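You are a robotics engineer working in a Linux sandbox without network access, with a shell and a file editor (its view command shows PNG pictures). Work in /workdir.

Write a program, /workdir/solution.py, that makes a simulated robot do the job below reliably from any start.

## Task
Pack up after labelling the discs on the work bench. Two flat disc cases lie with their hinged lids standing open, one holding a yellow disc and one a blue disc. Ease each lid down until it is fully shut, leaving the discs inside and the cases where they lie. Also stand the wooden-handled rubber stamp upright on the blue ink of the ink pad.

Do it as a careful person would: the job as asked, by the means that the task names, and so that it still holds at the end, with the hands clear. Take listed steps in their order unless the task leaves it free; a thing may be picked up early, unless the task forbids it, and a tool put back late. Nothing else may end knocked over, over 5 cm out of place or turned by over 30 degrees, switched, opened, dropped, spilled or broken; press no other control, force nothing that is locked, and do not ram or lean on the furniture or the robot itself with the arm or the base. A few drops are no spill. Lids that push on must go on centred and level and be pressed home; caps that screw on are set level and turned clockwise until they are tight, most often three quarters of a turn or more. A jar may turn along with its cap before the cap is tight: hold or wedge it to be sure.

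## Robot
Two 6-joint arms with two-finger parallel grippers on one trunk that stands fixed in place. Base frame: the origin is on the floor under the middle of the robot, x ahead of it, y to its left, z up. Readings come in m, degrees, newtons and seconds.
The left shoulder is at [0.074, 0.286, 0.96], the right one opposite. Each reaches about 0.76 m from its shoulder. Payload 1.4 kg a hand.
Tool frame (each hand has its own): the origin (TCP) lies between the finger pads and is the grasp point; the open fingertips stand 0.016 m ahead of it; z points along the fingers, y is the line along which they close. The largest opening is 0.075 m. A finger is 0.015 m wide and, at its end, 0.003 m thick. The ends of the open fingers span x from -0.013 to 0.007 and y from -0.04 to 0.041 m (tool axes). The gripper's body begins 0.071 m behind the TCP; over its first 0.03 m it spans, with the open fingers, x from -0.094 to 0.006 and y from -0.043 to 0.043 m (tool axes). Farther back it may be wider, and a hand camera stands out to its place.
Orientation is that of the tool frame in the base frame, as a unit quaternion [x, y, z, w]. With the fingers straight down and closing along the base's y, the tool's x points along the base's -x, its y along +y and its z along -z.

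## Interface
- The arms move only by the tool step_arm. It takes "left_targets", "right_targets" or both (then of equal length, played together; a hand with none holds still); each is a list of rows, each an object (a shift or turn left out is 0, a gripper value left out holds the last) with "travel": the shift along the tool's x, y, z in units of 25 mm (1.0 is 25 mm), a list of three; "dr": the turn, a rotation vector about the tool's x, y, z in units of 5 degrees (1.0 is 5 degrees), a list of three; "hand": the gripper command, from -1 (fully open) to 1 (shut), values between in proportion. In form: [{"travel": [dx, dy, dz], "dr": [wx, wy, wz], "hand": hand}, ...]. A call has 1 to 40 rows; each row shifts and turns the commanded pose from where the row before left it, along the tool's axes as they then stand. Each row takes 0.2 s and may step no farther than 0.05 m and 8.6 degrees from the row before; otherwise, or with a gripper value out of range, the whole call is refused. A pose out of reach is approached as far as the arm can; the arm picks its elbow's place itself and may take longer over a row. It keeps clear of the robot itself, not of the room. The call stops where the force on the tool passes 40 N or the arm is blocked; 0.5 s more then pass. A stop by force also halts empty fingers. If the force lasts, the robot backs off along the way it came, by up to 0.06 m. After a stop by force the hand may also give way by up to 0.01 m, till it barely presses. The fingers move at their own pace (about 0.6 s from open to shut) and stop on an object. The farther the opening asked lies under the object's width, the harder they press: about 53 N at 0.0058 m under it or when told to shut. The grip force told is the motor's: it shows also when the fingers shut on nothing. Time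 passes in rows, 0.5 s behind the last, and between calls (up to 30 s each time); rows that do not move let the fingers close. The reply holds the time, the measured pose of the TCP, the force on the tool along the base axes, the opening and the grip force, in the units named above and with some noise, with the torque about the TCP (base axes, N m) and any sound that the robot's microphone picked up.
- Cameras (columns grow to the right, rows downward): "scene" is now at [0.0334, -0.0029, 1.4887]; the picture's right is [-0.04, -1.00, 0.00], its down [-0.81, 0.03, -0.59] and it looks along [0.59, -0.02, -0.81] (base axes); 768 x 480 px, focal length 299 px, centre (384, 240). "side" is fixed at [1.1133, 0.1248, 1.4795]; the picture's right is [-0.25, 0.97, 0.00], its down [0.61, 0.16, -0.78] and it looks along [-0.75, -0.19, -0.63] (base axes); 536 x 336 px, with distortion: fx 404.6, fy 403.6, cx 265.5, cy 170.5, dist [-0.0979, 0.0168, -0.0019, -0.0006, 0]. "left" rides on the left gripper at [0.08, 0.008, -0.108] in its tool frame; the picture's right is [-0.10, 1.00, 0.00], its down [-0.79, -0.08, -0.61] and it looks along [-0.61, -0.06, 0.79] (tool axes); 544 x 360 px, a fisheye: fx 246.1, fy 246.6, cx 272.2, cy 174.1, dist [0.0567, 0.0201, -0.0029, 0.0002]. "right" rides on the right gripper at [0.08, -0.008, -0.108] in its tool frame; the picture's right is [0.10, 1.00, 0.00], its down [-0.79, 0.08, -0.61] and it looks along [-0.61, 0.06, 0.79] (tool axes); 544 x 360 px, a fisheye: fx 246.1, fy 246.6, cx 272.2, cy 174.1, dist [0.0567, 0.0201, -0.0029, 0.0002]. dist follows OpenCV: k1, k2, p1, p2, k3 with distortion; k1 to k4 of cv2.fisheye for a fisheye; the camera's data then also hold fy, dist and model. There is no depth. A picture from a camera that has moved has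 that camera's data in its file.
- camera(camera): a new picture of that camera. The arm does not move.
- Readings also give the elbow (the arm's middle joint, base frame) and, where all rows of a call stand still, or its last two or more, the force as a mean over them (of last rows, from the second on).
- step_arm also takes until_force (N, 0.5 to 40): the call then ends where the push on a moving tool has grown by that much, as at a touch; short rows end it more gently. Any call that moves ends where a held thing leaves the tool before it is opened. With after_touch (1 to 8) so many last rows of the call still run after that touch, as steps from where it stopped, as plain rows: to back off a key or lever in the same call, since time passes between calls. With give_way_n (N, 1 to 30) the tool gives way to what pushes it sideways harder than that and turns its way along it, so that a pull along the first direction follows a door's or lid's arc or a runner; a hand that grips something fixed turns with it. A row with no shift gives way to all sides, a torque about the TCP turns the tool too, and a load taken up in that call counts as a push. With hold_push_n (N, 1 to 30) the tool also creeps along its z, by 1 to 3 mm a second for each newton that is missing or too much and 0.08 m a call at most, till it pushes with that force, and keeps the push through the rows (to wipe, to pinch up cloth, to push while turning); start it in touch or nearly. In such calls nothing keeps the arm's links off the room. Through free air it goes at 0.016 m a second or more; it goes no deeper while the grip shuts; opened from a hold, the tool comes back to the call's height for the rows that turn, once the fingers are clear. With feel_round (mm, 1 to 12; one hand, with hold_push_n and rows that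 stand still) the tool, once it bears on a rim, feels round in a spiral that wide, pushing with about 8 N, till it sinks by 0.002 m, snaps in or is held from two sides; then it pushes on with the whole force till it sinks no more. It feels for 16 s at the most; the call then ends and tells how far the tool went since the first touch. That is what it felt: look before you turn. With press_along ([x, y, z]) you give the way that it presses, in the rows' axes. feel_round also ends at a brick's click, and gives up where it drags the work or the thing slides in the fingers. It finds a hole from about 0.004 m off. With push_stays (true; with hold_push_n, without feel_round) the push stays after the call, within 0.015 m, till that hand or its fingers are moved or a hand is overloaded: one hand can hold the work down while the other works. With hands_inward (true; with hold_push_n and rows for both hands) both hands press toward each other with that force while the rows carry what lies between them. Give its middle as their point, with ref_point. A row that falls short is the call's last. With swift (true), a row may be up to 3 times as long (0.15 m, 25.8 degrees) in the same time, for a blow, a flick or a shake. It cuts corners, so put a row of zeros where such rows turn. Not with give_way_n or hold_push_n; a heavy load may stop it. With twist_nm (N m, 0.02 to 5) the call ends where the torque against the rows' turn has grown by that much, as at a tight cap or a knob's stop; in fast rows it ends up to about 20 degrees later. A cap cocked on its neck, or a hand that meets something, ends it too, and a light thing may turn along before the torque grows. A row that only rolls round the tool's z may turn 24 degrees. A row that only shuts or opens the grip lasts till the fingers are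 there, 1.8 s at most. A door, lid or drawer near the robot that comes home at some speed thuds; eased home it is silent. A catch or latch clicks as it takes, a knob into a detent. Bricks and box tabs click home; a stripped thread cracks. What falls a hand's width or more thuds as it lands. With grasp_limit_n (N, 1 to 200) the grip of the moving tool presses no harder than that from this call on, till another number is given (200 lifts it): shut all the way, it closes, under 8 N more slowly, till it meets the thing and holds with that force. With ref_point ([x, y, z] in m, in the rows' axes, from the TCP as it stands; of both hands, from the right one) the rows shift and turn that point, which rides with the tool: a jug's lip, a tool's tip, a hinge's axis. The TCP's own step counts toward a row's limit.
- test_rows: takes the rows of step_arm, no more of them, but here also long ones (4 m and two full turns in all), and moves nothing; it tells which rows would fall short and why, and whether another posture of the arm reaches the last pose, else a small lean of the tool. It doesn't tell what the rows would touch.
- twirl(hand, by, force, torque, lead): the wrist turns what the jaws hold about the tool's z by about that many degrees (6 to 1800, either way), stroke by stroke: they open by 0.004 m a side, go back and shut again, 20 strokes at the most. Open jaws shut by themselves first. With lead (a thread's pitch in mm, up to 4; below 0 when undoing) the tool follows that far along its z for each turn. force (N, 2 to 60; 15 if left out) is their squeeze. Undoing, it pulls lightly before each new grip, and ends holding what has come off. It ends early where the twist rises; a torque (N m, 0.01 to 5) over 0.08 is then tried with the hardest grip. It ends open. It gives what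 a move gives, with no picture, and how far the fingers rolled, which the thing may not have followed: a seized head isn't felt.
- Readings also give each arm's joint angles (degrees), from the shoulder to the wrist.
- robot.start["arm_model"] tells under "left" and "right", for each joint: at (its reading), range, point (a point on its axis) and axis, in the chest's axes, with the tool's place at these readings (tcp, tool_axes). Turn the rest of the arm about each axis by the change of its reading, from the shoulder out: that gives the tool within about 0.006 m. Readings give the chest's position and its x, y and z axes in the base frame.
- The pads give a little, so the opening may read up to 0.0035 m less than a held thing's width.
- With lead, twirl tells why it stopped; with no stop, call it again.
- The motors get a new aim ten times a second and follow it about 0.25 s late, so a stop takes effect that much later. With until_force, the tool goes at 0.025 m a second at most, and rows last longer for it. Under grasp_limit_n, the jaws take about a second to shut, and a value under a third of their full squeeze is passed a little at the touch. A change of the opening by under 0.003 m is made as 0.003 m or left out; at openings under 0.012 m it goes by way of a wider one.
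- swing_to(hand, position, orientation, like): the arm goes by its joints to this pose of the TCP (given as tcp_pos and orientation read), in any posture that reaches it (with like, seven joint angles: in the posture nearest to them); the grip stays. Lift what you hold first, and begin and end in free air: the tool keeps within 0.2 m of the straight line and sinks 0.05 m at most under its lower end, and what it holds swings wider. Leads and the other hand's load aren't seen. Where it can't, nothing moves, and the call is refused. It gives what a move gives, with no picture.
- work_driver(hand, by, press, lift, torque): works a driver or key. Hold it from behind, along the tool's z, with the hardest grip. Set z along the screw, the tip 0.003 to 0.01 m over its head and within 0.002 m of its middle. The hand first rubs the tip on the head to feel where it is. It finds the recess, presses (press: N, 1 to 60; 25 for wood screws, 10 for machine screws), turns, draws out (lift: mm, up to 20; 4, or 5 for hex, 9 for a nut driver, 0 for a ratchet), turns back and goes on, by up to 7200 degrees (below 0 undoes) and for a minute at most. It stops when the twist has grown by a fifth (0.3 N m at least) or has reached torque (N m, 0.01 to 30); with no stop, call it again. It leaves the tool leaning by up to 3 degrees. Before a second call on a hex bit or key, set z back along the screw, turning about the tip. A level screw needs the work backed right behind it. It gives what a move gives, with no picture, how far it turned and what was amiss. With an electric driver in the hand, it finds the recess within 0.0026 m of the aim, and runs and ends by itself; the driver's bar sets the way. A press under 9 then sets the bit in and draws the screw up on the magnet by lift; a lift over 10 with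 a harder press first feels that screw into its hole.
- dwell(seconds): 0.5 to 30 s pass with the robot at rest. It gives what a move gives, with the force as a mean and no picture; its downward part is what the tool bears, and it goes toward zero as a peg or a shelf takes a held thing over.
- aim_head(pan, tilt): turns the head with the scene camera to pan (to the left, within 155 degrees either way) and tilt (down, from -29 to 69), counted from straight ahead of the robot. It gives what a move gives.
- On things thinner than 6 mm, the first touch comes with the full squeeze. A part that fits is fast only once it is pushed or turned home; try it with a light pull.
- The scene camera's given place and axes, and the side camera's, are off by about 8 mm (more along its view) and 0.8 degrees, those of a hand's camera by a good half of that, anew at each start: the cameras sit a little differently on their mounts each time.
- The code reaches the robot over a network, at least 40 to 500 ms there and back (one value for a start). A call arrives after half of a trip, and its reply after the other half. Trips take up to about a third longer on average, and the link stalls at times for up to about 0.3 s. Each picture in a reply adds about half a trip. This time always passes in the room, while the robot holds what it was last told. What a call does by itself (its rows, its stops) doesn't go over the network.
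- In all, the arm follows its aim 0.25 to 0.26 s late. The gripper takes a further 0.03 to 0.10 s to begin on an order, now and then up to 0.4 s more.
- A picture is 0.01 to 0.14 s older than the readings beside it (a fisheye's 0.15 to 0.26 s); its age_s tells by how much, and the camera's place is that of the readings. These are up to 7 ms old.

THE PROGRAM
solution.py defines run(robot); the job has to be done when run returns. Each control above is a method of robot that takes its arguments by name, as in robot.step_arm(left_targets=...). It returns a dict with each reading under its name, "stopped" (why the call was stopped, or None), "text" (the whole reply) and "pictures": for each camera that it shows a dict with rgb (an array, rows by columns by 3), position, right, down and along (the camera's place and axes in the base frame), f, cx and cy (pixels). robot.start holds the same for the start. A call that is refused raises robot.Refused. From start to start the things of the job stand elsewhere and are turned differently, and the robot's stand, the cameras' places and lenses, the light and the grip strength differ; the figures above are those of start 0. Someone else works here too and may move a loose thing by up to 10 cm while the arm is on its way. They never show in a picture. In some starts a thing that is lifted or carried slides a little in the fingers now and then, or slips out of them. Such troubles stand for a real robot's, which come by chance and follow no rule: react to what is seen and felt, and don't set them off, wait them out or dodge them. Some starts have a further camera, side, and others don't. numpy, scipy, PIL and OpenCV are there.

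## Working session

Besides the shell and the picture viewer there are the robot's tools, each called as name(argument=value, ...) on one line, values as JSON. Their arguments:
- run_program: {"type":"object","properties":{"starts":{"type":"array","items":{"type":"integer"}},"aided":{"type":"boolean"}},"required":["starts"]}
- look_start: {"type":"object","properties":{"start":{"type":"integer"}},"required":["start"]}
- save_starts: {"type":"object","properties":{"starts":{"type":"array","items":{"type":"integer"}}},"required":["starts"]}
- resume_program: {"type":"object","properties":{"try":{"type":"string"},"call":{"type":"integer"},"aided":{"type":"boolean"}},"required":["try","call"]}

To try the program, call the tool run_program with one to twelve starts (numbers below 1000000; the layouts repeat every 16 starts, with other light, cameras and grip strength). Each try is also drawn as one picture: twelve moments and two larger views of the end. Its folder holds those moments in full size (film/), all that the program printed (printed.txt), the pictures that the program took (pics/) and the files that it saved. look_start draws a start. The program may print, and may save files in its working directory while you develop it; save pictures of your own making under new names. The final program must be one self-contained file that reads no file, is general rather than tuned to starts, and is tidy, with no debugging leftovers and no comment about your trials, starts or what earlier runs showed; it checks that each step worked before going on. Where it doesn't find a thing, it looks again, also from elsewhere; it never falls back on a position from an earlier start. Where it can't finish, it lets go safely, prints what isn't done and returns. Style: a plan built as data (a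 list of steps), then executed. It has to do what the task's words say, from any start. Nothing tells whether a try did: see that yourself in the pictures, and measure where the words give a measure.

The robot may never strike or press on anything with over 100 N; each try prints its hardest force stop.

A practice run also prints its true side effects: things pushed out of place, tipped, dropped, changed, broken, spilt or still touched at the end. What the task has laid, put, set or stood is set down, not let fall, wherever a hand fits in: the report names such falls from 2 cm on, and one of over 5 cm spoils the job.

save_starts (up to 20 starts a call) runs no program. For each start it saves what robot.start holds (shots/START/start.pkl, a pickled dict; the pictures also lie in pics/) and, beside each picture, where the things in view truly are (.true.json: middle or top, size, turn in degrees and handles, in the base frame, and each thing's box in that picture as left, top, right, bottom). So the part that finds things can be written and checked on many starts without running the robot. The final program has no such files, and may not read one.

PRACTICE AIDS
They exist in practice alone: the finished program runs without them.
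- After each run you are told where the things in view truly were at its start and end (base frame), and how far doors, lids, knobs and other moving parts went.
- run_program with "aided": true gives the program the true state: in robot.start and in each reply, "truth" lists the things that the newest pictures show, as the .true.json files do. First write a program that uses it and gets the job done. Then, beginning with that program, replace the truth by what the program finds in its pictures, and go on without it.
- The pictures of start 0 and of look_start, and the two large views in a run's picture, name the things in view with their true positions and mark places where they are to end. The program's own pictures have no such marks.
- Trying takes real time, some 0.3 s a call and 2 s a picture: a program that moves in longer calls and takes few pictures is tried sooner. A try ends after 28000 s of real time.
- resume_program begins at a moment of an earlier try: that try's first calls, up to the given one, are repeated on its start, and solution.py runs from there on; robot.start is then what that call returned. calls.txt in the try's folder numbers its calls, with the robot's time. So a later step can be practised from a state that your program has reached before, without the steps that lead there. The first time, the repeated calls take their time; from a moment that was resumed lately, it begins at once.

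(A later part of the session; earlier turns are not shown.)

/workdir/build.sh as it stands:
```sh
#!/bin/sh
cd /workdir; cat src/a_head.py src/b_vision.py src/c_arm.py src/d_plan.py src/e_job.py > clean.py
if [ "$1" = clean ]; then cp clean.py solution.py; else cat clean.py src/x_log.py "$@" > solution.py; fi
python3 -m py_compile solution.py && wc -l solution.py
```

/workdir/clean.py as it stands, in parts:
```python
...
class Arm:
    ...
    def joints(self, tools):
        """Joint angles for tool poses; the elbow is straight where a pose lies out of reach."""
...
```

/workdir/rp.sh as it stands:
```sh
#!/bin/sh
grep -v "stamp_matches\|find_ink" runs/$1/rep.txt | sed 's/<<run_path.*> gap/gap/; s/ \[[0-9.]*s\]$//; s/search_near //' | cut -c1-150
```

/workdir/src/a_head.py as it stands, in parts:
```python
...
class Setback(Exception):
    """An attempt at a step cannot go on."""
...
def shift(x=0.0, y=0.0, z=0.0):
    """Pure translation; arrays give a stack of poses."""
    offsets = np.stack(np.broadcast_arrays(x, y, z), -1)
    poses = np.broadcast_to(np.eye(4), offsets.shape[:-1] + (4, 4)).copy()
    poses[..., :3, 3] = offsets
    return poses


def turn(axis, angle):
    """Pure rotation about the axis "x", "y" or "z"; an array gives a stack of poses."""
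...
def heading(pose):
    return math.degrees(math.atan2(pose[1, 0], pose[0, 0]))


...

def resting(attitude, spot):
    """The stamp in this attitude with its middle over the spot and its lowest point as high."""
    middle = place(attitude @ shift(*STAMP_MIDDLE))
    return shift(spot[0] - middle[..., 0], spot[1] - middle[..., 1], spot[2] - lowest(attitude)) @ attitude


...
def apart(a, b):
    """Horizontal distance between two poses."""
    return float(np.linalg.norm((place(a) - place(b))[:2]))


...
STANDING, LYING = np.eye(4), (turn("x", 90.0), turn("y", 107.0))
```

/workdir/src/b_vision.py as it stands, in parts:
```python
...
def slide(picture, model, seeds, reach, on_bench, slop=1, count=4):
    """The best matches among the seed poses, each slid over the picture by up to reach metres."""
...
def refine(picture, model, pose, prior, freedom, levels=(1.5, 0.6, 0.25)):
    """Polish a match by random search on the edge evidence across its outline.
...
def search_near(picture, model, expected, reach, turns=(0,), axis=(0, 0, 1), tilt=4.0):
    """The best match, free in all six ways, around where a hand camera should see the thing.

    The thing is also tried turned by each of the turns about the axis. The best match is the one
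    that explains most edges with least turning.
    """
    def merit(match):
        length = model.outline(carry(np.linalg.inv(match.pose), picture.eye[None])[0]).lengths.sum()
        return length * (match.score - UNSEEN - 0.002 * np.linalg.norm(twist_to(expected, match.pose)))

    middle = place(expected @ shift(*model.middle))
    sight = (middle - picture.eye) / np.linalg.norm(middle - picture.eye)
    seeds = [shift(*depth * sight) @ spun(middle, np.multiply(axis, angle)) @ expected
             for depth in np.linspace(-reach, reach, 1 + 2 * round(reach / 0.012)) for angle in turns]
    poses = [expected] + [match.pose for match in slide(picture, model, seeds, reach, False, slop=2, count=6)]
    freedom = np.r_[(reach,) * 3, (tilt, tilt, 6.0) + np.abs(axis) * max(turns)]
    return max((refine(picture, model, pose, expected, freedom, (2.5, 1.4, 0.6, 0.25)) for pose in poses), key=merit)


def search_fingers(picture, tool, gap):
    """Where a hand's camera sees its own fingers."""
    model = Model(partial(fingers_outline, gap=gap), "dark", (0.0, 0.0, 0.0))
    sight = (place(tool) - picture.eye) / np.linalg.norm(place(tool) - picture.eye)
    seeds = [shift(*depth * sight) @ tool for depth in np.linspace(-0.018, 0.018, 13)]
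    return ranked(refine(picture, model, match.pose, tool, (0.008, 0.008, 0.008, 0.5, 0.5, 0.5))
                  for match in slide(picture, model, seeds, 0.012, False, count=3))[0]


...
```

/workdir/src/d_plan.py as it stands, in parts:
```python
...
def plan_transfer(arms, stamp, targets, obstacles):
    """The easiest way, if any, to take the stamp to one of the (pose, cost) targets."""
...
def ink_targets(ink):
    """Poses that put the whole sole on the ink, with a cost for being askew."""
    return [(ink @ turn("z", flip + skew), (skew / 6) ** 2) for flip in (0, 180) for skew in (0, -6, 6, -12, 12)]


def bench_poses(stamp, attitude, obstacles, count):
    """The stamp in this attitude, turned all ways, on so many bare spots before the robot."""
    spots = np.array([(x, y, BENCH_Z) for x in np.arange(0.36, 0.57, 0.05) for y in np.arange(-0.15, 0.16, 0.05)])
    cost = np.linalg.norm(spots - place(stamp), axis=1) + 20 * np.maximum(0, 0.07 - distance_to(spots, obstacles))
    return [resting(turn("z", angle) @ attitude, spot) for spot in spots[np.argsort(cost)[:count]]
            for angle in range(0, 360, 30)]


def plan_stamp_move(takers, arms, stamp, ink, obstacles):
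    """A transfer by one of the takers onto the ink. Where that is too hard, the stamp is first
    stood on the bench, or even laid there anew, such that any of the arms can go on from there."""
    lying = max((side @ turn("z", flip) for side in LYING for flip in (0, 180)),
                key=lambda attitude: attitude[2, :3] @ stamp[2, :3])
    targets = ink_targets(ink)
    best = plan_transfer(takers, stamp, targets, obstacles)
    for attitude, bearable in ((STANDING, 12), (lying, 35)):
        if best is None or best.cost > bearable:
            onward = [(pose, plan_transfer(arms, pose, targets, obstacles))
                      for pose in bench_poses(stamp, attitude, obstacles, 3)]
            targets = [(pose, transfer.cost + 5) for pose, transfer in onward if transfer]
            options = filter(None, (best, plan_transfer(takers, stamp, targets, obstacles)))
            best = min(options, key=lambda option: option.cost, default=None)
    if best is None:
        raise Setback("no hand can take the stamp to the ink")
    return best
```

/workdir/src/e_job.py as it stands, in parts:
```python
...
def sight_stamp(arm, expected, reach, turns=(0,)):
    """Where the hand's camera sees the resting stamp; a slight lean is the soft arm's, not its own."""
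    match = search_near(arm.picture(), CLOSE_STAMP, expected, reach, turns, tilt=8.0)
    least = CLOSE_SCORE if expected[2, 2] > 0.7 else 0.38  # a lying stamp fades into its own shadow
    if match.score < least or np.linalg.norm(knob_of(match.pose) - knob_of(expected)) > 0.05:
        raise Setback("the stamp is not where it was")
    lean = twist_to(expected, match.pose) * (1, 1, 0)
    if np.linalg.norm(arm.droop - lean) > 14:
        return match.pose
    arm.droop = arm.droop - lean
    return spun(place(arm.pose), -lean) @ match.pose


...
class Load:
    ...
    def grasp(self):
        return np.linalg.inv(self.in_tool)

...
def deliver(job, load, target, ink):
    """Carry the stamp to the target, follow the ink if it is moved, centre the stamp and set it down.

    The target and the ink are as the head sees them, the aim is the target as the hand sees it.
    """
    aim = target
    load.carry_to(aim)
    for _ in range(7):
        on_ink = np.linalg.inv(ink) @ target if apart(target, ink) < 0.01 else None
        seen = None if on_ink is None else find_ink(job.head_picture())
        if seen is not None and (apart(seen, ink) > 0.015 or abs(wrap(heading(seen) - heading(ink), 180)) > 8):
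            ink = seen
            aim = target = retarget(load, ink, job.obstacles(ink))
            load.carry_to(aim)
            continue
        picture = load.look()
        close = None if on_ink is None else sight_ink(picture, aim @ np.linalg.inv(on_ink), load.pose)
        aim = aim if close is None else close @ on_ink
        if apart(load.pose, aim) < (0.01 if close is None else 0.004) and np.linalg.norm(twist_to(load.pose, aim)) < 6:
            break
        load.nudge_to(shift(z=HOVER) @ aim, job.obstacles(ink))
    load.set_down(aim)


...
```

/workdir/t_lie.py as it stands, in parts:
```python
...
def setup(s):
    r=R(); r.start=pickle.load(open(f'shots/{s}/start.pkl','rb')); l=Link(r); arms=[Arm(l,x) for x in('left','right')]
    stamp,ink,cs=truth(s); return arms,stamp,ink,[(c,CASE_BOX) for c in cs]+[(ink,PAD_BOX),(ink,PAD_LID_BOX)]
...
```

```bash
cd /workdir && python3 - <<'EOF'
p='src/b_vision.py'; s=open(p).read()
old=s[s.index("    poses = [expected] + [match.pose for match in slide("):s.index("def search_fingers")]
new='''    poses = [expected] + [match.pose for match in slide(picture, model, seeds, reach, False, slop=2, count=6)]
    freedom = np.r_[(reach,) * 3, (tilt, tilt, 6.0) + np.abs(axis) * max(turns)]
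    matches = [refine(picture, model, pose, expected, freedom, (2.5, 1.4, 0.6, 0.25)) for pose in poses]
    return max(matches + [refine(picture, model, expected, expected, np.r_[(reach,) * 3, 1.5, 1.5, 1.5])], key=merit)


'''
s=s.replace(old,new); open(p,'w').write(s)
EOF
./build.sh && python3 hb5.py; cat hb4.py | head -40
```

```text
1290 solution.py
017_start32: 0.51[ 1.  1. -1.] 0.55[ 1.  1. -3.]
017_start33: 0.58[ 0.  0. -0.] 0.59[-0.  1. -1.] 0.57[-0.  0. -1.]
017_start34: 0.58[ 1.  0. -0.] 0.53[ 1. -4. -6.] 0.53[ 4. -4. -4.]
017_start34: 0.56[-1.  0. -0.] 0.57[ 0.  2. -4.] 0.62[-4.  5. -7.] 0.59[-4.  6. -7.] 0.60[-5.  6. -7.] 0.61[-5.  4. -8.]
017_start35: 0.56[ 0. -0. -0.] 0.62[ 0. -0.  0.]
017_start36: 0.56[-0. -2. -0.] 0.57[  3.   0. -10.] 0.57[  1.  -1. -10.]
017_start37: 0.52[ 1.  1. -1.] 0.65[ 3.  1. -1.] 0.59[ 1.  0. -1.] 0.57[ 1.  1. -1.] 0.56[ 2.  1. -2.] 0.61[ 2.  0. -1.] 0.60[ 2.  1. -1.] 0.56[ 2.  0. -1.]
017_start39: 0.60[-1.  0.  0.] 0.61[-1. -0.  1.] 0.62[-1. -1.  2.] 0.63[-1. -1.  2.]
jumps 2.1413897656003136 [ 2.  2.  3.  3.  4.  6.  7. 10.]
from hb2 import *
rng=np.random.default_rng(1)
def f(j):
    d=D[j]; pic=Picture(d['pd']); r=np.random.default_rng(j)
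    if d['held']:
        m=search_near(pic,CLOSE_STAMP,d['prior'],0.012,(-24,-12,0,12,24),d['P'][:3,1],tilt=8.0)
        # slid prior
        p2=spun(knob_of(m.pose),d['P'][:3,1]*r.choice([-20,20]))@m.pose
        m2=search_near(pic,CLOSE_STAMP,shift(z=0.005)@p2,0.012,(-24,-12,0,12,24),d['P'][:3,1],tilt=8.0)
        return 'H',m.score,twist_to(d['prior'],m.pose)@d['P'][:3,1],twist_to(m.pose,m2.pose)@d['P'][:3,1],1000*apart(m.pose,m2.pose)
    if knob_of(np.linalg.inv(d['P'])@d['prior'])[2]<0.06: return None
    out=[]
    for model in (CLOSE_STAMP,STAMP):
        e=shift(*r.normal(0,0.012,3))@d['prior']@turn('z',r.uniform(-20,20))
        m=search_near(pic,model,e,0.035,(-24,-16,-8,0,8,16,24),tilt=8.0); out+=[m.score,1000*np.linalg.norm(knob_of(m.pose)-knob_of(d['prior']))]
        a=r.uniform(0,6.3); e=shift(0.09*np.cos(a),0.09*np.sin(a))@d['prior']
        m=search_near(pic,model,e,0.035,(-24,-16,-8,0,8,16,24),tilt=8.0); out+=[m.score,1000*np.linalg.norm(knob_of(m.pose)-knob_of(d['prior'])),shading_likeness(pic,m.pose)[1]]
    return 'R',*out
if __name__=='__main__':
    with Pool(2) as p: R=p.map(f,range(len(D)))
    A=np.array([r[1:] for r in R if r and r[0]=='H']); print('held',np.round(np.percentile(A,[0,10,50,90,100],axis=0),2).T.tolist())
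    A=np.array([r[1:] for r in R if r and r[0]=='R']); np.set_printoptions(precision=2); print(A[np.argsort(-A[:,2])][:16]); print(A.min(0),A.max(0))
```

```bash
cd /workdir && python3 - <<'EOF'
p='src/d_plan.py'; s=open(p).read()
old=s[s.index("def plan_stamp_move"):]
new='''def plan_route(takers, arms, stamp, ink, obstacles):
    """A transfer by one of the takers onto the ink. Where that is too hard, the stamp is first
    stood on the bench, or even laid there anew, such that any of the arms can go on from there."""
    lying = max((side @ turn("z", flip) for side in LYING for flip in (0, 180)),
                key=lambda attitude: attitude[2, :3] @ stamp[2, :3])
    targets = ink_targets(ink)
    best = plan_transfer(takers, stamp, targets, obstacles)
    for attitude, bearable in ((STANDING, 12), (lying, 35))[:1 if upright(stamp) else 2]:
        if best is None or best.cost > bearable:
            onward = [(pose, plan_transfer(arms, pose, targets, obstacles))
                      for pose in bench_poses(stamp, attitude, obstacles, 3)]
            targets = [(pose, transfer.cost + 5) for pose, transfer in onward if transfer]
            options = filter(None, (best, plan_transfer(takers, stamp, targets, obstacles)))
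            best = min(options, key=lambda option: option.cost, default=None)
    return best


def plan_stamp_move(takers, arms, stamp, ink, obstacles):
    """The stamp's next transfer. Ink that seems just out of reach may truly lie a little nearer."""
    for nearer in (0.0, 0.015, 0.03):
        transfer = plan_route(takers, arms, stamp, shift(x=-nearer) @ ink, obstacles)
        if transfer:
            return transfer
    raise Setback("no hand can take the stamp to the ink")
'''
s=s.replace(old,new); open(p,'w').write(s)
p='src/a_head.py'; s=open(p).read()
s=s.replace('''def resting(attitude, spot):''','''def upright(stamp):
    return stamp[2, 2] > 0.7


def resting(attitude, spot):''')
open(p,'w').write(s)
p='src/e_job.py'; s=open(p).read()
s=s.replace("CLOSE_SCORE if expected[2, 2] > 0.7 else","CLOSE_SCORE if upright(expected) else")
s=s.replace("on_ink = np.linalg.inv(ink) @ target if apart(target, ink) < 0.01 else None","on_ink = turn(\"z\", heading(target) - heading(ink)) if apart(target, ink) < 0.035 else None")
open(p,'w').write(s)
EOF
./build.sh && cat > t_far.py <<'EOF'
from t_lie import *
def g(a):
    s,dx,dy=a
    arms,stamp,ink,ob=setup(s); M=shift(dx,dy); stamp=M@stamp; ink=M@ink; ob=[(M@p,b) for p,b in ob]; t0=time.time()
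    out=f'{s} {dx} {dy} ink {ink[0,3]:.3f}:'
    for n in range(4):
        try: t=plan_stamp_move(arms,arms,stamp,ink,ob)
        except Setback: return out+' FAIL'
        out+=f' [{t.arm.side[0]} c{t.cost:.0f} t{np.degrees(np.arctan2(-t.grasp[2,0],-t.grasp[2,2])):.0f} off{1000*apart(t.target,ink):.0f} elbow{t.arm.joints(t.target@t.grasp)[2]:.0f}]'
        stamp=t.target
        if apart(stamp,ink)<0.035: break
    return out+f' {time.time()-t0:.0f}s'
if __name__=='__main__':
    for r in Pool(2).imap(g,[(s,dx,dy) for s in range(16) for dx,dy in((0.03,0.015),(-0.02,-0.015))]): print(r,flush=True)
EOF
python3 t_far.py
```

```text
1301 solution.py
0 0.03 0.015 ink 0.673: [r c0 t48 off0 elbow65] 1s
0 -0.02 -0.015 ink 0.623: [r c0 t45 off0 elbow78] 0s
1 0.03 0.015 ink 0.640: [r c0 t45 off0 elbow65] 0s
1 -0.02 -0.015 ink 0.590: [r c0 t45 off0 elbow66] 0s
2 0.03 0.015 ink 0.746: [l c13 t45 off388 elbow118] [r c8 t66 off15 elbow43] 38s
2 -0.02 -0.015 ink 0.696: [r c3 t60 off0 elbow52] 0s
3 0.03 0.015 ink 0.603: [l c0 t45 off0 elbow64] 1s
3 -0.02 -0.015 ink 0.553: [l c0 t45 off0 elbow65] 1s
4 0.03 0.015 ink 0.720: [r c7 t66 off0 elbow47] 0s
4 -0.02 -0.015 ink 0.670: [r c0 t54 off0 elbow62] 0s
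5 0.03 0.015 ink 0.724: [r c4 t63 off0 elbow49] 0s
5 -0.02 -0.015 ink 0.674: [r c0 t54 off0 elbow66] 0s
6 0.03 0.015 ink 0.759: [r c11 t66 off15 elbow43] 9s
6 -0.02 -0.015 ink 0.709: [r c1 t60 off0 elbow56] 0s
7 0.03 0.015 ink 0.682: [l c0 t57 off0 elbow59] 0s
7 -0.02 -0.015 ink 0.632: [l c0 t51 off0 elbow64] 0s
8 0.03 0.015 ink 0.551: [l c0 t45 off0 elbow67] 1s
8 -0.02 -0.015 ink 0.501: [l c0 t45 off0 elbow67] 1s
9 0.03 0.015 ink 0.713: [r c3 t63 off0 elbow49] 0s
9 -0.02 -0.015 ink 0.663: [r c0 t51 off0 elbow62] 0s
10 0.03 0.015 ink 0.572: [l c0 t45 off0 elbow65] 1s
10 -0.02 -0.015 ink 0.522: [l c0 t45 off0 elbow66] 1s
11 0.03 0.015 ink 0.690: [r c3 t60 off0 elbow52] 0s
11 -0.02 -0.015 ink 0.640: [r c0 t48 off0 elbow64] 0s
12 0.03 0.015 ink 0.717: [l c4 t63 off0 elbow48] 0s
12 -0.02 -0.015 ink 0.667: [l c0 t57 off0 elbow59] 0s
13 0.03 0.015 ink 0.667: [r c1 t57 off0 elbow58] 0s
13 -0.02 -0.015 ink 0.617: [r c0 t45 off0 elbow65] 0s
14 0.03 0.015 ink 0.601: [r c0 t45 off0 elbow67] 0s
14 -0.02 -0.015 ink 0.551: [r c0 t45 off0 elbow72] 1s
15 0.03 0.015 ink 0.657: [r c0 t57 off0 elbow61] 0s
15 -0.02 -0.015 ink 0.607: [r c0 t45 off0 elbow66] 0s
```

run_program(starts=[38,40,41,42,43,44,45,46,47,50])

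```text
start 38: the program ran to its end; ended at 975 s after 237 calls; force stops 0; side effects: stamp tipped; backup case was pushed out of place; stamp was dropped, not set down; rubber stamp was let fall 6 cm into its place; picture: runs/018_start38/film.png
truly, at the start (base frame, m): mix disc case lid middle [0.55, -0.297, 0.833], turned to 100.0 degrees (shut 0.0, open 170.0); backup disc case lid middle [0.55, 0.053, 0.833], turned to 100.0 degrees (shut 0.0, open 170.0); rubber stamp middle [0.394, -0.119, 0.799], turned 149.0 degrees; ink pad top [0.729, -0.066, 0.774], turned 19.0 degrees; backup disc middle [0.55, 0.13, 0.765], turned -180.0 degrees; backup disc case middle [0.55, 0.122, 0.764], turned -180.0 degrees
truly, at the end (base frame, m): mix disc case lid middle [0.55, -0.221, 0.77], turned to -0.0 degrees (shut 0.0, open 170.0); backup disc case lid middle [0.431, 0.028, 0.77], turned to -0.0 degrees (shut 0.0, open 170.0); rubber stamp middle [0.419, -0.088, 0.776], turned 160.0 degrees; ink pad top [0.729, -0.066, 0.774], turned 19.0 degrees
truly, parts that move: mix disc case lid turns from 0 (shut) to 170 (open) degrees: 100 at the start, -0 to 100 on the way, -0 at the end; backup disc case lid turns from 0 (shut) to 170 (open) degrees: 100 at the start, -0 to 100 on the way, -0 at the end; desk fan vanes turns from 0 (shut) to 180 (open) degrees: -0 at the start, -0 to -0 on the way, -0 at the end; desk fan speed dial turns from 0 (shut) to 120 (open) degrees: 0 at the start, 0 to 0 on the way, 0 at the end; kitchen scale tare button slides from 0 (shut) to 2 (open) mm: -0 at the start, -0 to -0 on the way, -0 at the end
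Setback: the right arm was stopped: stopped in row 5 (right hand): the held thing left the tool; the commanded pose is now the measured one
Setback: the left arm was stopped: it fell short
Setback: the left arm was stopped: it fell short
Setback: the left arm was stopped: it fell short
Setback: the left arm was stopped: it fell short
Setback: the left arm was stopped: it fell short
Setback: the left arm was stopped: it fell short
Setback: the left arm was stopped: it fell short
Setback: the left arm was stopped: it fell short
Setback: the left arm was stopped: it fell short
Setback: the left arm was stopped: it fell short
Setback: the left arm was stopped: it fell short
Not done: stand the stamp on the ink

start 40: the program ran to its end; ended at 133 s after 68 calls; force stops 0; side effects: none; picture: runs/018_start40/film.png
truly, at the start (base frame, m): mix disc case lid middle [0.5, -0.297, 0.833], turned to 100.0 degrees (shut 0.0, open 170.0); backup disc case lid middle [0.5, 0.053, 0.833], turned to 100.0 degrees (shut 0.0, open 170.0); rubber stamp middle [0.399, -0.096, 0.799], turned 81.0 degrees; ink pad top [0.521, -0.056, 0.774], turned -82.0 degrees; backup disc case middle [0.5, 0.122, 0.764], turned -180.0 degrees; backup disc middle [0.5, 0.13, 0.765], turned -180.0 degrees; ink pad middle [0.557, -0.051, 0.768], turned -82.0 degrees; mix disc case middle [0.5, -0.228, 0.764], turned -180.0 degrees; mix disc middle [0.5, -0.22, 0.765], turned -180.0 degrees
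truly, at the end (base frame, m): mix disc case lid middle [0.5, -0.222, 0.77], turned to -0.0 degrees (shut 0.0, open 170.0); backup disc case lid middle [0.5, 0.128, 0.77], turned to -0.0 degrees (shut 0.0, open 170.0); rubber stamp middle [0.527, -0.06, 0.813], turned 98.0 degrees; ink pad top [0.523, -0.059, 0.774], turned -81.0 degrees; mix disc case middle [0.5, -0.228, 0.764], turned 180.0 degrees; mix disc middle [0.5, -0.22, 0.765], turned 180.0 degrees; track sheet middle [0.58, 0.39, 0.76], turned -86.0 degrees
truly, parts that move: mix disc case lid turns from 0 (shut) to 170 (open) degrees: 100 at the start, -0 to 100 on the way, -0 at the end; backup disc case lid turns from 0 (shut) to 170 (open) degrees: 100 at the start, -0 to 100 on the way, -0 at the end; desk fan vanes turns from 0 (shut) to 180 (open) degrees: -0 at the start, -0 to -0 on the way, -0 at the end; desk fan speed dial turns from 0 (shut) to 120 (open) degrees: 0 at the start, 0 to 0 on the way, 0 at the end; kitchen scale tare button slides from 0 (shut) to 2 (open) mm: -0 at the start, -0 to -0 on the way, -0 at the end
Both cases are shut and the stamp stands on the ink.

start 41: the program ran to its end; ended at 988 s after 600 calls; force stops 0; side effects: none; picture: runs/018_start41/film.png
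truly, at the start (base frame, m): mix disc case lid middle [0.5, -0.297, 0.833], turned to 100.0 degrees (shut 0.0, open 170.0); backup disc case lid middle [0.5, 0.053, 0.833], turned to 100.0 degrees (shut 0.0, open 170.0); rubber stamp middle [0.394, 0.007, 0.799], turned 120.0 degrees; ink pad top [0.683, -0.052, 0.774], turned 73.0 degrees; backup disc middle [0.5, 0.13, 0.765], turned -180.0 degrees; backup disc case middle [0.5, 0.122, 0.764], turned -180.0 degrees; mix disc case middle [0.5, -0.228, 0.764], turned -180.0 degrees; mix disc middle [0.5, -0.22, 0.765], turned -180.0 degrees
truly, at the end (base frame, m): mix disc case lid middle [0.5, -0.221, 0.77], turned to -0.0 degrees (shut 0.0, open 170.0); backup disc case lid middle [0.5, 0.129, 0.77], turned to -0.0 degrees (shut 0.0, open 170.0); rubber stamp middle [0.712, -0.02, 0.814], turned 75.0 degrees; ink pad top [0.696, -0.046, 0.774], turned 74.0 degrees; mix disc case middle [0.5, -0.228, 0.764], turned -180.0 degrees; mix disc middle [0.5, -0.22, 0.765], turned -180.0 degrees; track sheet middle [0.58, 0.39, 0.76], turned -86.0 degrees
truly, parts that move: mix disc case lid turns from 0 (shut) to 170 (open) degrees: 100 at the start, -0 to 100 on the way, -0 at the end; backup disc case lid turns from 0 (shut) to 170 (open) degrees: 100 at the start, -0 to 100 on the way, -0 at the end; desk fan vanes turns from 0 (shut) to 180 (open) degrees: -0 at the start, -0 to -0 on the way, -0 at the end; desk fan speed dial turns from 0 (shut) to 120 (open) degrees: 0 at the start, 0 to 0 on the way, 0 at the end; kitchen scale tare button slides from 0 (shut) to 2 (open) mm: -0 at the start, -0 to -0 on the way, -0 at the end; spray bottle trigger turns from 0 (shut) to 20 (open) degrees: -0 at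 the start, -0 to -0 on the way, -0 at the end
Not done: stand the stamp on the ink

start 42: the program ran to its end; ended at 137 s after 63 calls; force stops 0; side effects: none; picture: runs/018_start42/film.png
truly, at the start (base frame, m): mix disc case lid middle [0.5, -0.297, 0.833], turned to 100.0 degrees (shut 0.0, open 170.0); backup disc case lid middle [0.5, 0.053, 0.833], turned to 100.0 degrees (shut 0.0, open 170.0); rubber stamp middle [0.342, 0.072, 0.799], turned 8.0 degrees; ink pad top [0.542, -0.025, 0.774], turned -141.0 degrees; backup disc middle [0.5, 0.13, 0.765], turned -180.0 degrees; backup disc case middle [0.5, 0.122, 0.764], turned -180.0 degrees; ink pad middle [0.565, -0.053, 0.768], turned -141.0 degrees; mix disc case middle [0.5, -0.228, 0.764], turned -180.0 degrees; mix disc middle [0.5, -0.22, 0.765], turned -180.0 degrees
truly, at the end (base frame, m): mix disc case lid middle [0.5, -0.222, 0.77], turned to -0.0 degrees (shut 0.0, open 170.0); backup disc case lid middle [0.5, 0.128, 0.77], turned to -0.0 degrees (shut 0.0, open 170.0); rubber stamp middle [0.544, -0.026, 0.813], turned 41.0 degrees; ink pad top [0.543, -0.026, 0.774], turned -140.0 degrees; mix disc case middle [0.5, -0.228, 0.764], turned -180.0 degrees; mix disc middle [0.5, -0.22, 0.765], turned -180.0 degrees; track sheet middle [0.58, 0.39, 0.76], turned -86.0 degrees
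truly, parts that move: mix disc case lid turns from 0 (shut) to 170 (open) degrees: 100 at the start, -0 to 100 on the way, -0 at the end; backup disc case lid turns from 0 (shut) to 170 (open) degrees: 100 at the start, -0 to 100 on the way, -0 at the end; desk fan vanes turns from 0 (shut) to 180 (open) degrees: -0 at the start, -0 to -0 on the way, -0 at the end; desk fan speed dial turns from 0 (shut) to 120 (open) degrees: 0 at the start, 0 to 0 on the way, 0 at the end; kitchen scale tare button slides from 0 (shut) to 2 (open) mm: -0 at the start, -0 to -0 on the way, -0 at the end
Both cases are shut and the stamp stands on the ink.

start 43: the program ran to its end; ended at 137 s after 62 calls; force stops 0; side effects: none; picture: runs/018_start43/film.png
truly, at the start (base frame, m): mix disc case lid middle [0.5, -0.247, 0.833], turned to 100.0 degrees (shut 0.0, open 170.0); backup disc case lid middle [0.5, 0.103, 0.833], turned to 100.0 degrees (shut 0.0, open 170.0); rubber stamp middle [0.284, -0.008, 0.799], turned -99.0 degrees; ink pad top [0.66, -0.081, 0.774], turned -48.0 degrees; backup disc middle [0.5, 0.18, 0.765], turned -180.0 degrees; backup disc case middle [0.5, 0.172, 0.764], turned -180.0 degrees; mix disc case middle [0.5, -0.178, 0.764], turned -180.0 degrees; mix disc middle [0.5, -0.17, 0.765], turned -180.0 degrees
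truly, at the end (base frame, m): mix disc case lid middle [0.5, -0.172, 0.77], turned to -0.0 degrees (shut 0.0, open 170.0); backup disc case lid middle [0.5, 0.178, 0.77], turned to -0.0 degrees (shut 0.0, open 170.0); rubber stamp middle [0.658, -0.08, 0.813], turned 134.0 degrees; ink pad top [0.662, -0.081, 0.774], turned -48.0 degrees; track sheet middle [0.58, 0.44, 0.76], turned -86.0 degrees; mix disc case middle [0.5, -0.178, 0.764], turned 180.0 degrees
truly, parts that move: mix disc case lid turns from 0 (shut) to 170 (open) degrees: 100 at the start, -0 to 100 on the way, -0 at the end; backup disc case lid turns from 0 (shut) to 170 (open) degrees: 100 at the start, -0 to 100 on the way, -0 at the end; desk fan vanes turns from 0 (shut) to 180 (open) degrees: -0 at the start, -0 to -0 on the way, -0 at the end; desk fan speed dial turns from 0 (shut) to 120 (open) degrees: 0 at the start, 0 to 0 on the way, 0 at the end; spray bottle trigger turns from 0 (shut) to 20 (open) degrees: -0 at the start, -0 to -0 on the way, -0 at the end; kitchen scale tare button slides from 0 (shut) to 2 (open) mm: -0 at the start, -0 to -0 on the way, -0 at the end
Both cases are shut and the stamp stands on the ink.

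start 44: the program ran to its end; ended at 139 s after 67 calls; force stops 0; side effects: none; picture: runs/018_start44/film.png
truly, at the start (base frame, m): mix disc case lid middle [0.5, -0.247, 0.833], turned to 100.0 degrees (shut 0.0, open 170.0); backup disc case lid middle [0.5, 0.103, 0.833], turned to 100.0 degrees (shut 0.0, open 170.0); rubber stamp middle [0.417, 0.052, 0.799], turned 86.0 degrees; ink pad top [0.687, 0.027, 0.774], turned 31.0 degrees; backup disc case middle [0.5, 0.172, 0.764], turned -180.0 degrees; backup disc middle [0.5, 0.18, 0.765], turned -180.0 degrees; mix disc middle [0.5, -0.17, 0.765], turned -180.0 degrees; mix disc case middle [0.5, -0.178, 0.764], turned -180.0 degrees
truly, at the end (base frame, m): mix disc case lid middle [0.5, -0.172, 0.77], turned to -0.0 degrees (shut 0.0, open 170.0); backup disc case lid middle [0.5, 0.178, 0.77], turned to -0.0 degrees (shut 0.0, open 170.0); rubber stamp middle [0.688, 0.025, 0.813], turned 25.0 degrees; ink pad top [0.691, 0.025, 0.774], turned 31.0 degrees; track sheet middle [0.58, 0.44, 0.76], turned -86.0 degrees
truly, parts that move: mix disc case lid turns from 0 (shut) to 170 (open) degrees: 100 at the start, -0 to 100 on the way, -0 at the end; backup disc case lid turns from 0 (shut) to 170 (open) degrees: 100 at the start, -0 to 100 on the way, -0 at the end; desk fan vanes turns from 0 (shut) to 180 (open) degrees: -0 at the start, -0 to -0 on the way, -0 at the end; desk fan speed dial turns from 0 (shut) to 120 (open) degrees: 0 at the start, 0 to 0 on the way, 0 at the end; kitchen scale tare button slides from 0 (shut) to 2 (open) mm: -0 at the start, -0 to -0 on the way, -0 at the end; spray bottle trigger turns from 0 (shut) to 20 (open) degrees: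 -0 at the start, -0 to -0 on the way, -0 at the end
Both cases are shut and the stamp stands on the ink.

start 45: the program ran to its end; ended at 151 s after 70 calls; force stops 0; side effects: none; picture: runs/018_start45/film.png
truly, at the start (base frame, m): mix disc case lid middle [0.55, -0.297, 0.833], turned to 100.0 degrees (shut 0.0, open 170.0); backup disc case lid middle [0.55, 0.053, 0.833], turned to 100.0 degrees (shut 0.0, open 170.0); rubber stamp middle [0.363, -0.058, 0.799], turned -168.0 degrees; ink pad top [0.637, -0.025, 0.774], turned 106.0 degrees; backup disc case middle [0.55, 0.122, 0.764], turned -180.0 degrees; backup disc middle [0.55, 0.13, 0.765], turned -180.0 degrees; ink pad middle [0.602, -0.035, 0.768], turned 106.0 degrees
truly, at the end (base frame, m): mix disc case lid middle [0.55, -0.222, 0.77], turned to -0.0 degrees (shut 0.0, open 170.0); backup disc case lid middle [0.55, 0.128, 0.77], turned to -0.0 degrees (shut 0.0, open 170.0); rubber stamp middle [0.645, -0.023, 0.813], turned 107.0 degrees; ink pad top [0.638, -0.024, 0.774], turned 107.0 degrees
truly, parts that move: mix disc case lid turns from 0 (shut) to 170 (open) degrees: 100 at the start, -0 to 100 on the way, -0 at the end; backup disc case lid turns from 0 (shut) to 170 (open) degrees: 100 at the start, -0 to 100 on the way, -0 at the end; desk fan vanes turns from 0 (shut) to 180 (open) degrees: -0 at the start, -0 to -0 on the way, -0 at the end; desk fan speed dial turns from 0 (shut) to 120 (open) degrees: 0 at the start, 0 to 0 on the way, 0 at the end; kitchen scale tare button slides from 0 (shut) to 2 (open) mm: -0 at the start, -0 to -0 on the way, -0 at the end; spray bottle trigger turns from 0 (shut) to 20 (open) degrees: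 -0 at the start, -0 to -0 on the way, -0 at the end
Both cases are shut and the stamp stands on the ink.

start 46: the program ran to its end; ended at 147 s after 66 calls; force stops 0; side effects: none; picture: runs/018_start46/film.png
truly, at the start (base frame, m): mix disc case lid middle [0.5, -0.297, 0.833], turned to 100.0 degrees (shut 0.0, open 170.0); backup disc case lid middle [0.5, 0.053, 0.833], turned to 100.0 degrees (shut 0.0, open 170.0); rubber stamp middle [0.433, -0.017, 0.799], turned -70.0 degrees; ink pad top [0.571, -0.071, 0.774], turned -87.0 degrees; backup disc middle [0.5, 0.13, 0.765], turned -180.0 degrees; backup disc case middle [0.5, 0.122, 0.764], turned -180.0 degrees; mix disc case middle [0.5, -0.228, 0.764], turned -180.0 degrees; mix disc middle [0.5, -0.22, 0.765], turned -180.0 degrees; ink pad middle [0.607, -0.069, 0.768], turned -87.0 degrees
truly, at the end (base frame, m): mix disc case lid middle [0.5, -0.222, 0.77], turned to -0.0 degrees (shut 0.0, open 170.0); backup disc case lid middle [0.5, 0.129, 0.77], turned to -0.0 degrees (shut 0.0, open 170.0); rubber stamp middle [0.576, -0.073, 0.813], turned -88.0 degrees; ink pad top [0.572, -0.071, 0.774], turned -87.0 degrees; mix disc case middle [0.5, -0.228, 0.764], turned 180.0 degrees; mix disc middle [0.5, -0.22, 0.765], turned 180.0 degrees; track sheet middle [0.58, 0.39, 0.76], turned -86.0 degrees
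truly, parts that move: mix disc case lid turns from 0 (shut) to 170 (open) degrees: 100 at the start, -0 to 100 on the way, -0 at the end; backup disc case lid turns from 0 (shut) to 170 (open) degrees: 100 at the start, -0 to 100 on the way, -0 at the end; desk fan vanes turns from 0 (shut) to 180 (open) degrees: -0 at the start, -0 to -0 on the way, -0 at the end; desk fan speed dial turns from 0 (shut) to 120 (open) degrees: 0 at the start, 0 to 0 on the way, 0 at the end; kitchen scale tare button slides from 0 (shut) to 2 (open) mm: -0 at the start, -0 to -0 on the way, -0 at the end; spray bottle trigger turns from 0 (shut) to 20 (open) degrees: -0 at the start, -0 to -0 on the way, -0 at the end
Both cases are shut and the stamp stands on the ink.

start 47: the program ran to its end; ended at 143 s after 73 calls; force stops 0; side effects: none; picture: runs/018_start47/film.png
truly, at the start (base frame, m): mix disc case lid middle [0.5, -0.297, 0.833], turned to 100.0 degrees (shut 0.0, open 170.0); backup disc case lid middle [0.5, 0.053, 0.833], turned to 100.0 degrees (shut 0.0, open 170.0); rubber stamp middle [0.347, -0.053, 0.799], turned 147.0 degrees; ink pad top [0.627, -0.028, 0.774], turned -129.0 degrees; backup disc case middle [0.5, 0.122, 0.764], turned -180.0 degrees; backup disc middle [0.5, 0.13, 0.765], turned -180.0 degrees; mix disc case middle [0.5, -0.228, 0.764], turned -180.0 degrees; mix disc middle [0.5, -0.22, 0.765], turned -180.0 degrees
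truly, at the end (base frame, m): mix disc case lid middle [0.5, -0.222, 0.77], turned to -0.0 degrees (shut 0.0, open 170.0); backup disc case lid middle [0.5, 0.129, 0.77], turned to -0.0 degrees (shut 0.0, open 170.0); rubber stamp middle [0.629, -0.028, 0.813], turned 49.0 degrees; ink pad top [0.628, -0.027, 0.774], turned -129.0 degrees; mix disc case middle [0.5, -0.228, 0.764], turned -180.0 degrees; track sheet middle [0.58, 0.39, 0.76], turned -86.0 degrees; mix disc middle [0.5, -0.22, 0.765], turned -180.0 degrees
truly, parts that move: mix disc case lid turns from 0 (shut) to 170 (open) degrees: 100 at the start, -0 to 100 on the way, -0 at the end; backup disc case lid turns from 0 (shut) to 170 (open) degrees: 100 at the start, -0 to 100 on the way, -0 at the end; desk fan vanes turns from 0 (shut) to 180 (open) degrees: -0 at the start, -0 to -0 on the way, -0 at the end; desk fan speed dial turns from 0 (shut) to 120 (open) degrees: 0 at the start, 0 to 0 on the way, 0 at the end; kitchen scale tare button slides from 0 (shut) to 2 (open) mm: -0 at the start, -0 to -0 on the way, -0 at the end; spray bottle trigger turns from 0 (shut) to 20 (open) degrees: -0 at the start, -0 to -0 on the way, -0 at the end
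Both cases are shut and the stamp stands on the ink.

start 50: the program ran to its end; ended at 305 s after 127 calls; force stops 0; side effects: none; picture: runs/018_start50/film.png
truly, at the start (base frame, m): mix disc case lid middle [0.55, -0.297, 0.833], turned to 100.0 degrees (shut 0.0, open 170.0); backup disc case lid middle [0.55, 0.053, 0.833], turned to 100.0 degrees (shut 0.0, open 170.0); rubber stamp middle [0.342, -0.016, 0.799], turned -82.0 degrees; ink pad top [0.716, -0.055, 0.774], turned -25.0 degrees; backup disc middle [0.55, 0.13, 0.765], turned -180.0 degrees; backup disc case middle [0.55, 0.122, 0.764], turned -180.0 degrees
truly, at the end (base frame, m): mix disc case lid middle [0.55, -0.221, 0.77], turned to -0.0 degrees (shut 0.0, open 170.0); backup disc case lid middle [0.55, 0.129, 0.77], turned to -0.0 degrees (shut 0.0, open 170.0); rubber stamp middle [0.718, -0.054, 0.813], turned 158.0 degrees; ink pad top [0.718, -0.054, 0.774], turned -25.0 degrees
truly, parts that move: mix disc case lid turns from 0 (shut) to 170 (open) degrees: 100 at the start, -0 to 100 on the way, -0 at the end; backup disc case lid turns from 0 (shut) to 170 (open) degrees: 100 at the start, -0 to 100 on the way, -0 at the end; desk fan vanes turns from 0 (shut) to 180 (open) degrees: -0 at the start, -0 to -0 on the way, -0 at the end; desk fan speed dial turns from 0 (shut) to 120 (open) degrees: 0 at the start, 0 to 0 on the way, 0 at the end; kitchen scale tare button slides from 0 (shut) to 2 (open) mm: -0 at the start, -0 to -0 on the way, -0 at the end; spray bottle trigger turns from 0 (shut) to 20 (open) degrees: -0 at the start, -0 to -0 on the way, -0 at the end
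Both cases are shut and the stamp stands on the ink.
```

```bash
cd /workdir && ./rp.sh 018_start38 | head -48; echo; ./rp.sh 018_start41 | head -75
```

```text
   10 #6 find_stamp (416 -115 760 h151 l0) 
   33 #12   !! step_arm None click
   41 #16 find_stamp (416 -115 760 h152 l0) 
   67 #22   !! step_arm None click
   74 #26 find_stamp (416 -115 760 h152 l0) 
   74 #26 plan_stamp_move right cost 8.0 tilt 66 -> (736 -58 774 h-161 l0) 
   97 #30 0.54 (395 -105 762 h147 l5) plain d [-24.9   5.6   1.6]
   97 #30 plan_stamp_move right cost 8.2 tilt 66 -> (736 -58 774 h-161 l0) 
  110 #34 0.52 (394 -116 757 h147 l1) plain d [ 4.6 -3.8 -5.2]
  117 #40 0.57 (394 -115 761 h147 l2) plain d [-1.4  2.   4.9]
  121 #44 0.66 (390 -113 763 h148 l1) plain d [-0.2  1.8  1.7]
  124 #48 0.64 (390 -112 762 h148 l0) plain d [-0.7  1.1 -0.2]
  129 #49 take_stamp (391 -112 762 h148 l0) droop [-4.9  3.7  0. ] gap 0.0291 kit [-3.4 -0.3 -4.6]
  133 #53 0.54 (389 -112 796 h147 l3) plain d [-0.6  1.5  0.2]
  133 #53 look  gap 0.0291 kit [-3.1  0.6 -6. ] pose (389 -112 796 h147 l3)
  136 #54   !! step_arm stopped in row 5 (right hand): the held thing left the tool; the commanded pose is now the measured one None
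  144 #57 find_stamp_on_ink None 
  144 #58 find_stamp (439 -82 775 h161 l90) 
  144 #58 plan_stamp_move left cost 20.4 tilt 51 -> (460 -100 760 h0 l0) 
  182 #62 0.61 (412 -90 783 h157 l104) plain d [-24.8  -9.8  -6.4]
  182 #62 plan_stamp_move left cost 21.3 tilt 63 -> (460 -100 760 h60 l0) 
  203 #66 0.56 (412 -89 786 h156 l104) plain d [ 0.3 -0.1  2.3]
  208 #70 0.61 (414 -89 792 h156 l116) plain d [-1.2 -3.7 -5.4]
  212 #72 take_stamp SETBACK the left arm was stopped: it fell short
  221 #75 find_stamp_on_ink None 
  221 #76 find_stamp (439 -82 775 h161 l90) 
  221 #76 plan_stamp_move left cost 20.2 tilt 51 -> (460 -100 760 h0 l0) 
  262 #82 0.59 (411 -90 783 h156 l101) plain d [-24.4  -9.8  -4.4]
  262 #82 plan_stamp_move left cost 20.6 tilt 48 -> (460 -50 760 h60 l0) 
  284 #87 0.56 (425 -78 757 h155 l94) plain d [ 0.8 -1.9 -4.4]
  291 #93 0.49 (413 -83 766 h151 l94) plain d [-8.2 -6.7  7.8]
  294 #94 take_stamp SETBACK the left arm was stopped: it fell short
  302 #97 find_stamp_on_ink None 
  302 #98 find_stamp (436 -92 775 h157 l90) 
  302 #98 plan_stamp_move left cost 20.9 tilt 48 -> (460 -50 760 h60 l0) 
  340 #102 0.56 (410 -99 783 h151 l106) plain d [-23.2 -10.9  -8.2]
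  340 #102 plan_stamp_move left cost 21.9 tilt 63 -> (460 -100 760 h60 l0) 
  364 #107 0.53 (409 -99 786 h150 l105) plain d [ 0.3 -0.3  4.1]
  369 #111 0.61 (412 -97 795 h155 l113) plain d [-1.   2.3 -0.3]
  373 #113 take_stamp SETBACK the left arm was stopped: it fell short
  382 #116 find_stamp_on_ink None 
  382 #117 find_stamp (435 -93 775 h165 l90) 
  382 #117 plan_stamp_move left cost 20.8 tilt 51 -> (460 -100 760 h0 l0) 
  418 #121 0.61 (409 -101 782 h161 l102) plain d [-23.8  -9.8  -5.5]
  418 #121 plan_stamp_move left cost 20.2 tilt 51 -> (460 -100 760 h0 l0) 
  441 #127 0.58 (421 -86 757 h161 l92) plain d [-0.6 -1.5 -1.4]
  446 #131 0.52 (413 -96 761 h161 l90) plain d [ -8.5 -10.    5.8]
  450 #133 take_stamp SETBACK the left arm was stopped: it fell short

    9 #6 find_stamp (409 25 760 h123 l0) 
   33 #12   !! step_arm None click
   40 #16 find_stamp (409 25 760 h122 l0) 
   64 #22   !! step_arm None click
   71 #26 find_stamp (410 25 760 h123 l0) 
   71 #26 plan_stamp_move right cost 1.1 tilt 60 -> (694 -33 774 h73 l0) 
   83 #30 0.53 (385 13 762 h118 l4) plain d [-20.9 -13.6   2.3]
   83 #30 plan_stamp_move right cost 1.1 tilt 60 -> (694 -33 774 h73 l0) 
   88 #35 0.57 (393 12 760 h119 l1) plain d [ 0.4  2.2 -0.3]
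   92 #39 0.59 (391 7 761 h119 l1) plain d [-1.3 -3.8  1.8]
   94 #42 0.59 (391 10 760 h120 l2) plain d [-1.3  2.3 -1.1]
   96 #45 0.58 (390 9 760 h120 l0) plain d [ 0.3 -0.3  0.4]
  100 #46 take_stamp (390 9 760 h120 l0) droop [-3.7 -2.   0. ] gap 0.0290 kit [ 0.   2.1 -4.8]
  104 #50 0.57 (389 7 797 h120 l2) plain d [ 1.1 -1.   0.7]
  104 #50 look  gap 0.0290 kit [-0.3  0.7 -5.7] pose (389 7 797 h120 l2)
  116 #56 0.55 (698 -34 793 h75 l4) plain d [-1.7 -0.6 -0.6]
  116 #56 look  gap 0.0290 kit [ 1.1  0.9 -7. ] pose (698 -34 793 h75 l4)
  116 #57 0.37 (706 -29 753 h-107 l1) ink d [ 11.6   3.9 -20.7]
  128 #65 touch_down True [ 8.9 46.9] lag [-0.8  2.9  6.3]
  139 #69 find_stamp_on_ink (-21 9 0 h0 l0) 
  139 #70 find_stamp (708 -14 775 h74 l0) 
  139 #70 plan_stamp_move right cost 2.0 tilt 66 -> (693 -31 774 h75 l0) 
  153 #74 0.50 (696 -26 773 h74 l5) plain d [ -8.5 -16.5  -1.9]
  153 #74 plan_stamp_move right cost 2.0 tilt 66 -> (693 -31 774 h75 l0) 
  157 #78 0.56 (702 -35 776 h74 l1) plain d [-0.2 -1.2  1.2]
  162 #83 0.62 (698 -32 775 h74 l0) plain d [-3.3  2.  -0.6]
  166 #87 0.64 (700 -30 775 h77 l2) plain d [0.4 2.  0.3]
  170 #88 take_stamp (698 -30 775 h77 l0) droop [-4.4  0.2  0. ] gap 0.0293 kit [-5.8  0.9 -2.5]
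  176 #94 0.61 (700 -23 789 h75 l11) plain d [-3.6 -2.7 -9.6]
  176 #94 look  gap 0.0295 kit [ 4.9  0.3 -2.6] pose (700 -23 789 h75 l11)
  182 #100 0.57 (691 -27 797 h75 l5) plain d [-0.  -0.7 -0.9]
  182 #100 look  gap 0.0291 kit [ 5.8 -0.2 -2.4] pose (691 -27 797 h75 l5)
  182 #101 0.35 (691 -40 759 h-107 l2) ink d [ -2.9  -9.5 -14.9]
  194 #110 touch_down True [12.1 50.1] lag [ 1.7  2.  12.3]
  205 #114 find_stamp_on_ink (-26 6 -0 h-2 l0) 
  205 #115 find_stamp (708 -7 775 h75 l0) 
  205 #115 plan_stamp_move right cost 2.8 tilt 66 -> (697 -30 774 h76 l0) 
  219 #119 0.50 (694 -17 775 h75 l6) plain d [-13.7 -17.4  -0.7]
  219 #119 plan_stamp_move right cost 2.8 tilt 66 -> (697 -30 774 h76 l0) 
  224 #124 0.56 (697 -32 773 h74 l1) plain d [ 2.7 -1.4 -0.2]
  230 #129 0.62 (696 -26 775 h75 l2) plain d [-4.1  3.3  0.8]
  235 #135 0.63 (697 -25 776 h80 l1) plain d [4.1 3.3 2.2]
  239 #139 0.60 (699 -27 776 h81 l2) plain d [-0.8 -4.  -0.2]
  244 #145 0.61 (697 -28 777 h81 l2) plain d [2.  1.9 1. ]
  249 #150 0.58 (697 -26 776 h80 l1) plain d [-2.3 -0.1 -1. ]
  253 #151 take_stamp (696 -27 776 h80 l0) droop [-7.1  1.8  0. ] gap 0.0291 kit [-2.5  0.8 -4. ]
  258 #157 0.55 (696 -28 799 h80 l1) plain d [-1.  -1.1 -0.1]
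  258 #157 look  gap 0.0291 kit [-1.8  0.6 -5.3] pose (696 -28 799 h80 l1)
  261 #161 0.56 (695 -33 794 h75 l1) plain d [-0.5 -0.3  0.1]
  261 #161 look  gap 0.0291 kit [-1.6  0.6 -5.8] pose (695 -33 794 h75 l1)
  261 #162 0.39 (697 -26 754 h-106 l3) ink d [  0.5   3.7 -20.1]
  280 #176 touch_down True [11. 49.] lag [ 1.7  0.4 12.6]
  290 #180 find_stamp_on_ink (-23 12 -0 h175 l0) 
  290 #181 find_stamp (714 -10 775 h71 l0) 
  290 #181 plan_stamp_move right cost 3.8 tilt 66 -> (698 -30 774 h76 l0) 
  304 #185 0.55 (701 -21 775 h71 l5) plain d [-11.5 -16.8  -0.3]
  304 #185 plan_stamp_move right cost 3.8 tilt 66 -> (698 -30 774 h76 l0) 
  308 #189 0.58 (706 -32 776 h72 l1) plain d [ 1.1 -2.5  0.4]
  314 #195 0.62 (704 -33 775 h72 l2) plain d [-3.4 -0.1  0.2]
  318 #199 0.62 (704 -28 776 h77 l0) plain d [2.8 6.2 1.3]
  324 #205 0.61 (704 -32 776 h77 l2) plain d [-1.6 -4.5  0.5]
  328 #210 0.62 (703 -31 776 h77 l0) plain d [1.  1.3 0.3]
  332 #211 take_stamp (703 -31 776 h77 l0) droop [-7.  2.  0.] gap 0.0293 kit [-2.4  2.4 -1.9]
  335 #215 0.57 (701 -34 795 h75 l2) plain d [-1.  -2.7  0.5]
  335 #215 look  gap 0.0293 kit [-1.8  0.5 -4.2] pose (701 -34 795 h75 l2)
  338 #220 0.56 (695 -31 793 h76 l2) plain d [0.3 0.5 0.1]
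  338 #220 look  gap 0.0293 kit [-2.2  0.7 -3.8] pose (695 -31 793 h76 l2)
  338 #221 0.37 (682 -59 777 h-105 l3) ink d [-16.  -29.2   3.2]
  359 #237 touch_down True [ 9.7 47.7] lag [1.1 0.6 9.7]
  370 #241 find_stamp_on_ink (-28 14 -0 h176 l0) 
  370 #242 find_stamp (719 -7 775 h73 l0) 
  370 #242 plan_stamp_move right cost 5.6 tilt 66 -> (699 -30 774 h76 l0) 
  384 #246 0.52 (705 -16 775 h74 l6) plain d [-11.5 -15.5  -0.2]
  384 #246 plan_stamp_move right cost 5.8 tilt 66 -> (699 -30 774 h76 l0) 
  388 #250 0.59 (710 -28 775 h74 l0) plain d [ 0.5 -1.4  0.6]
```

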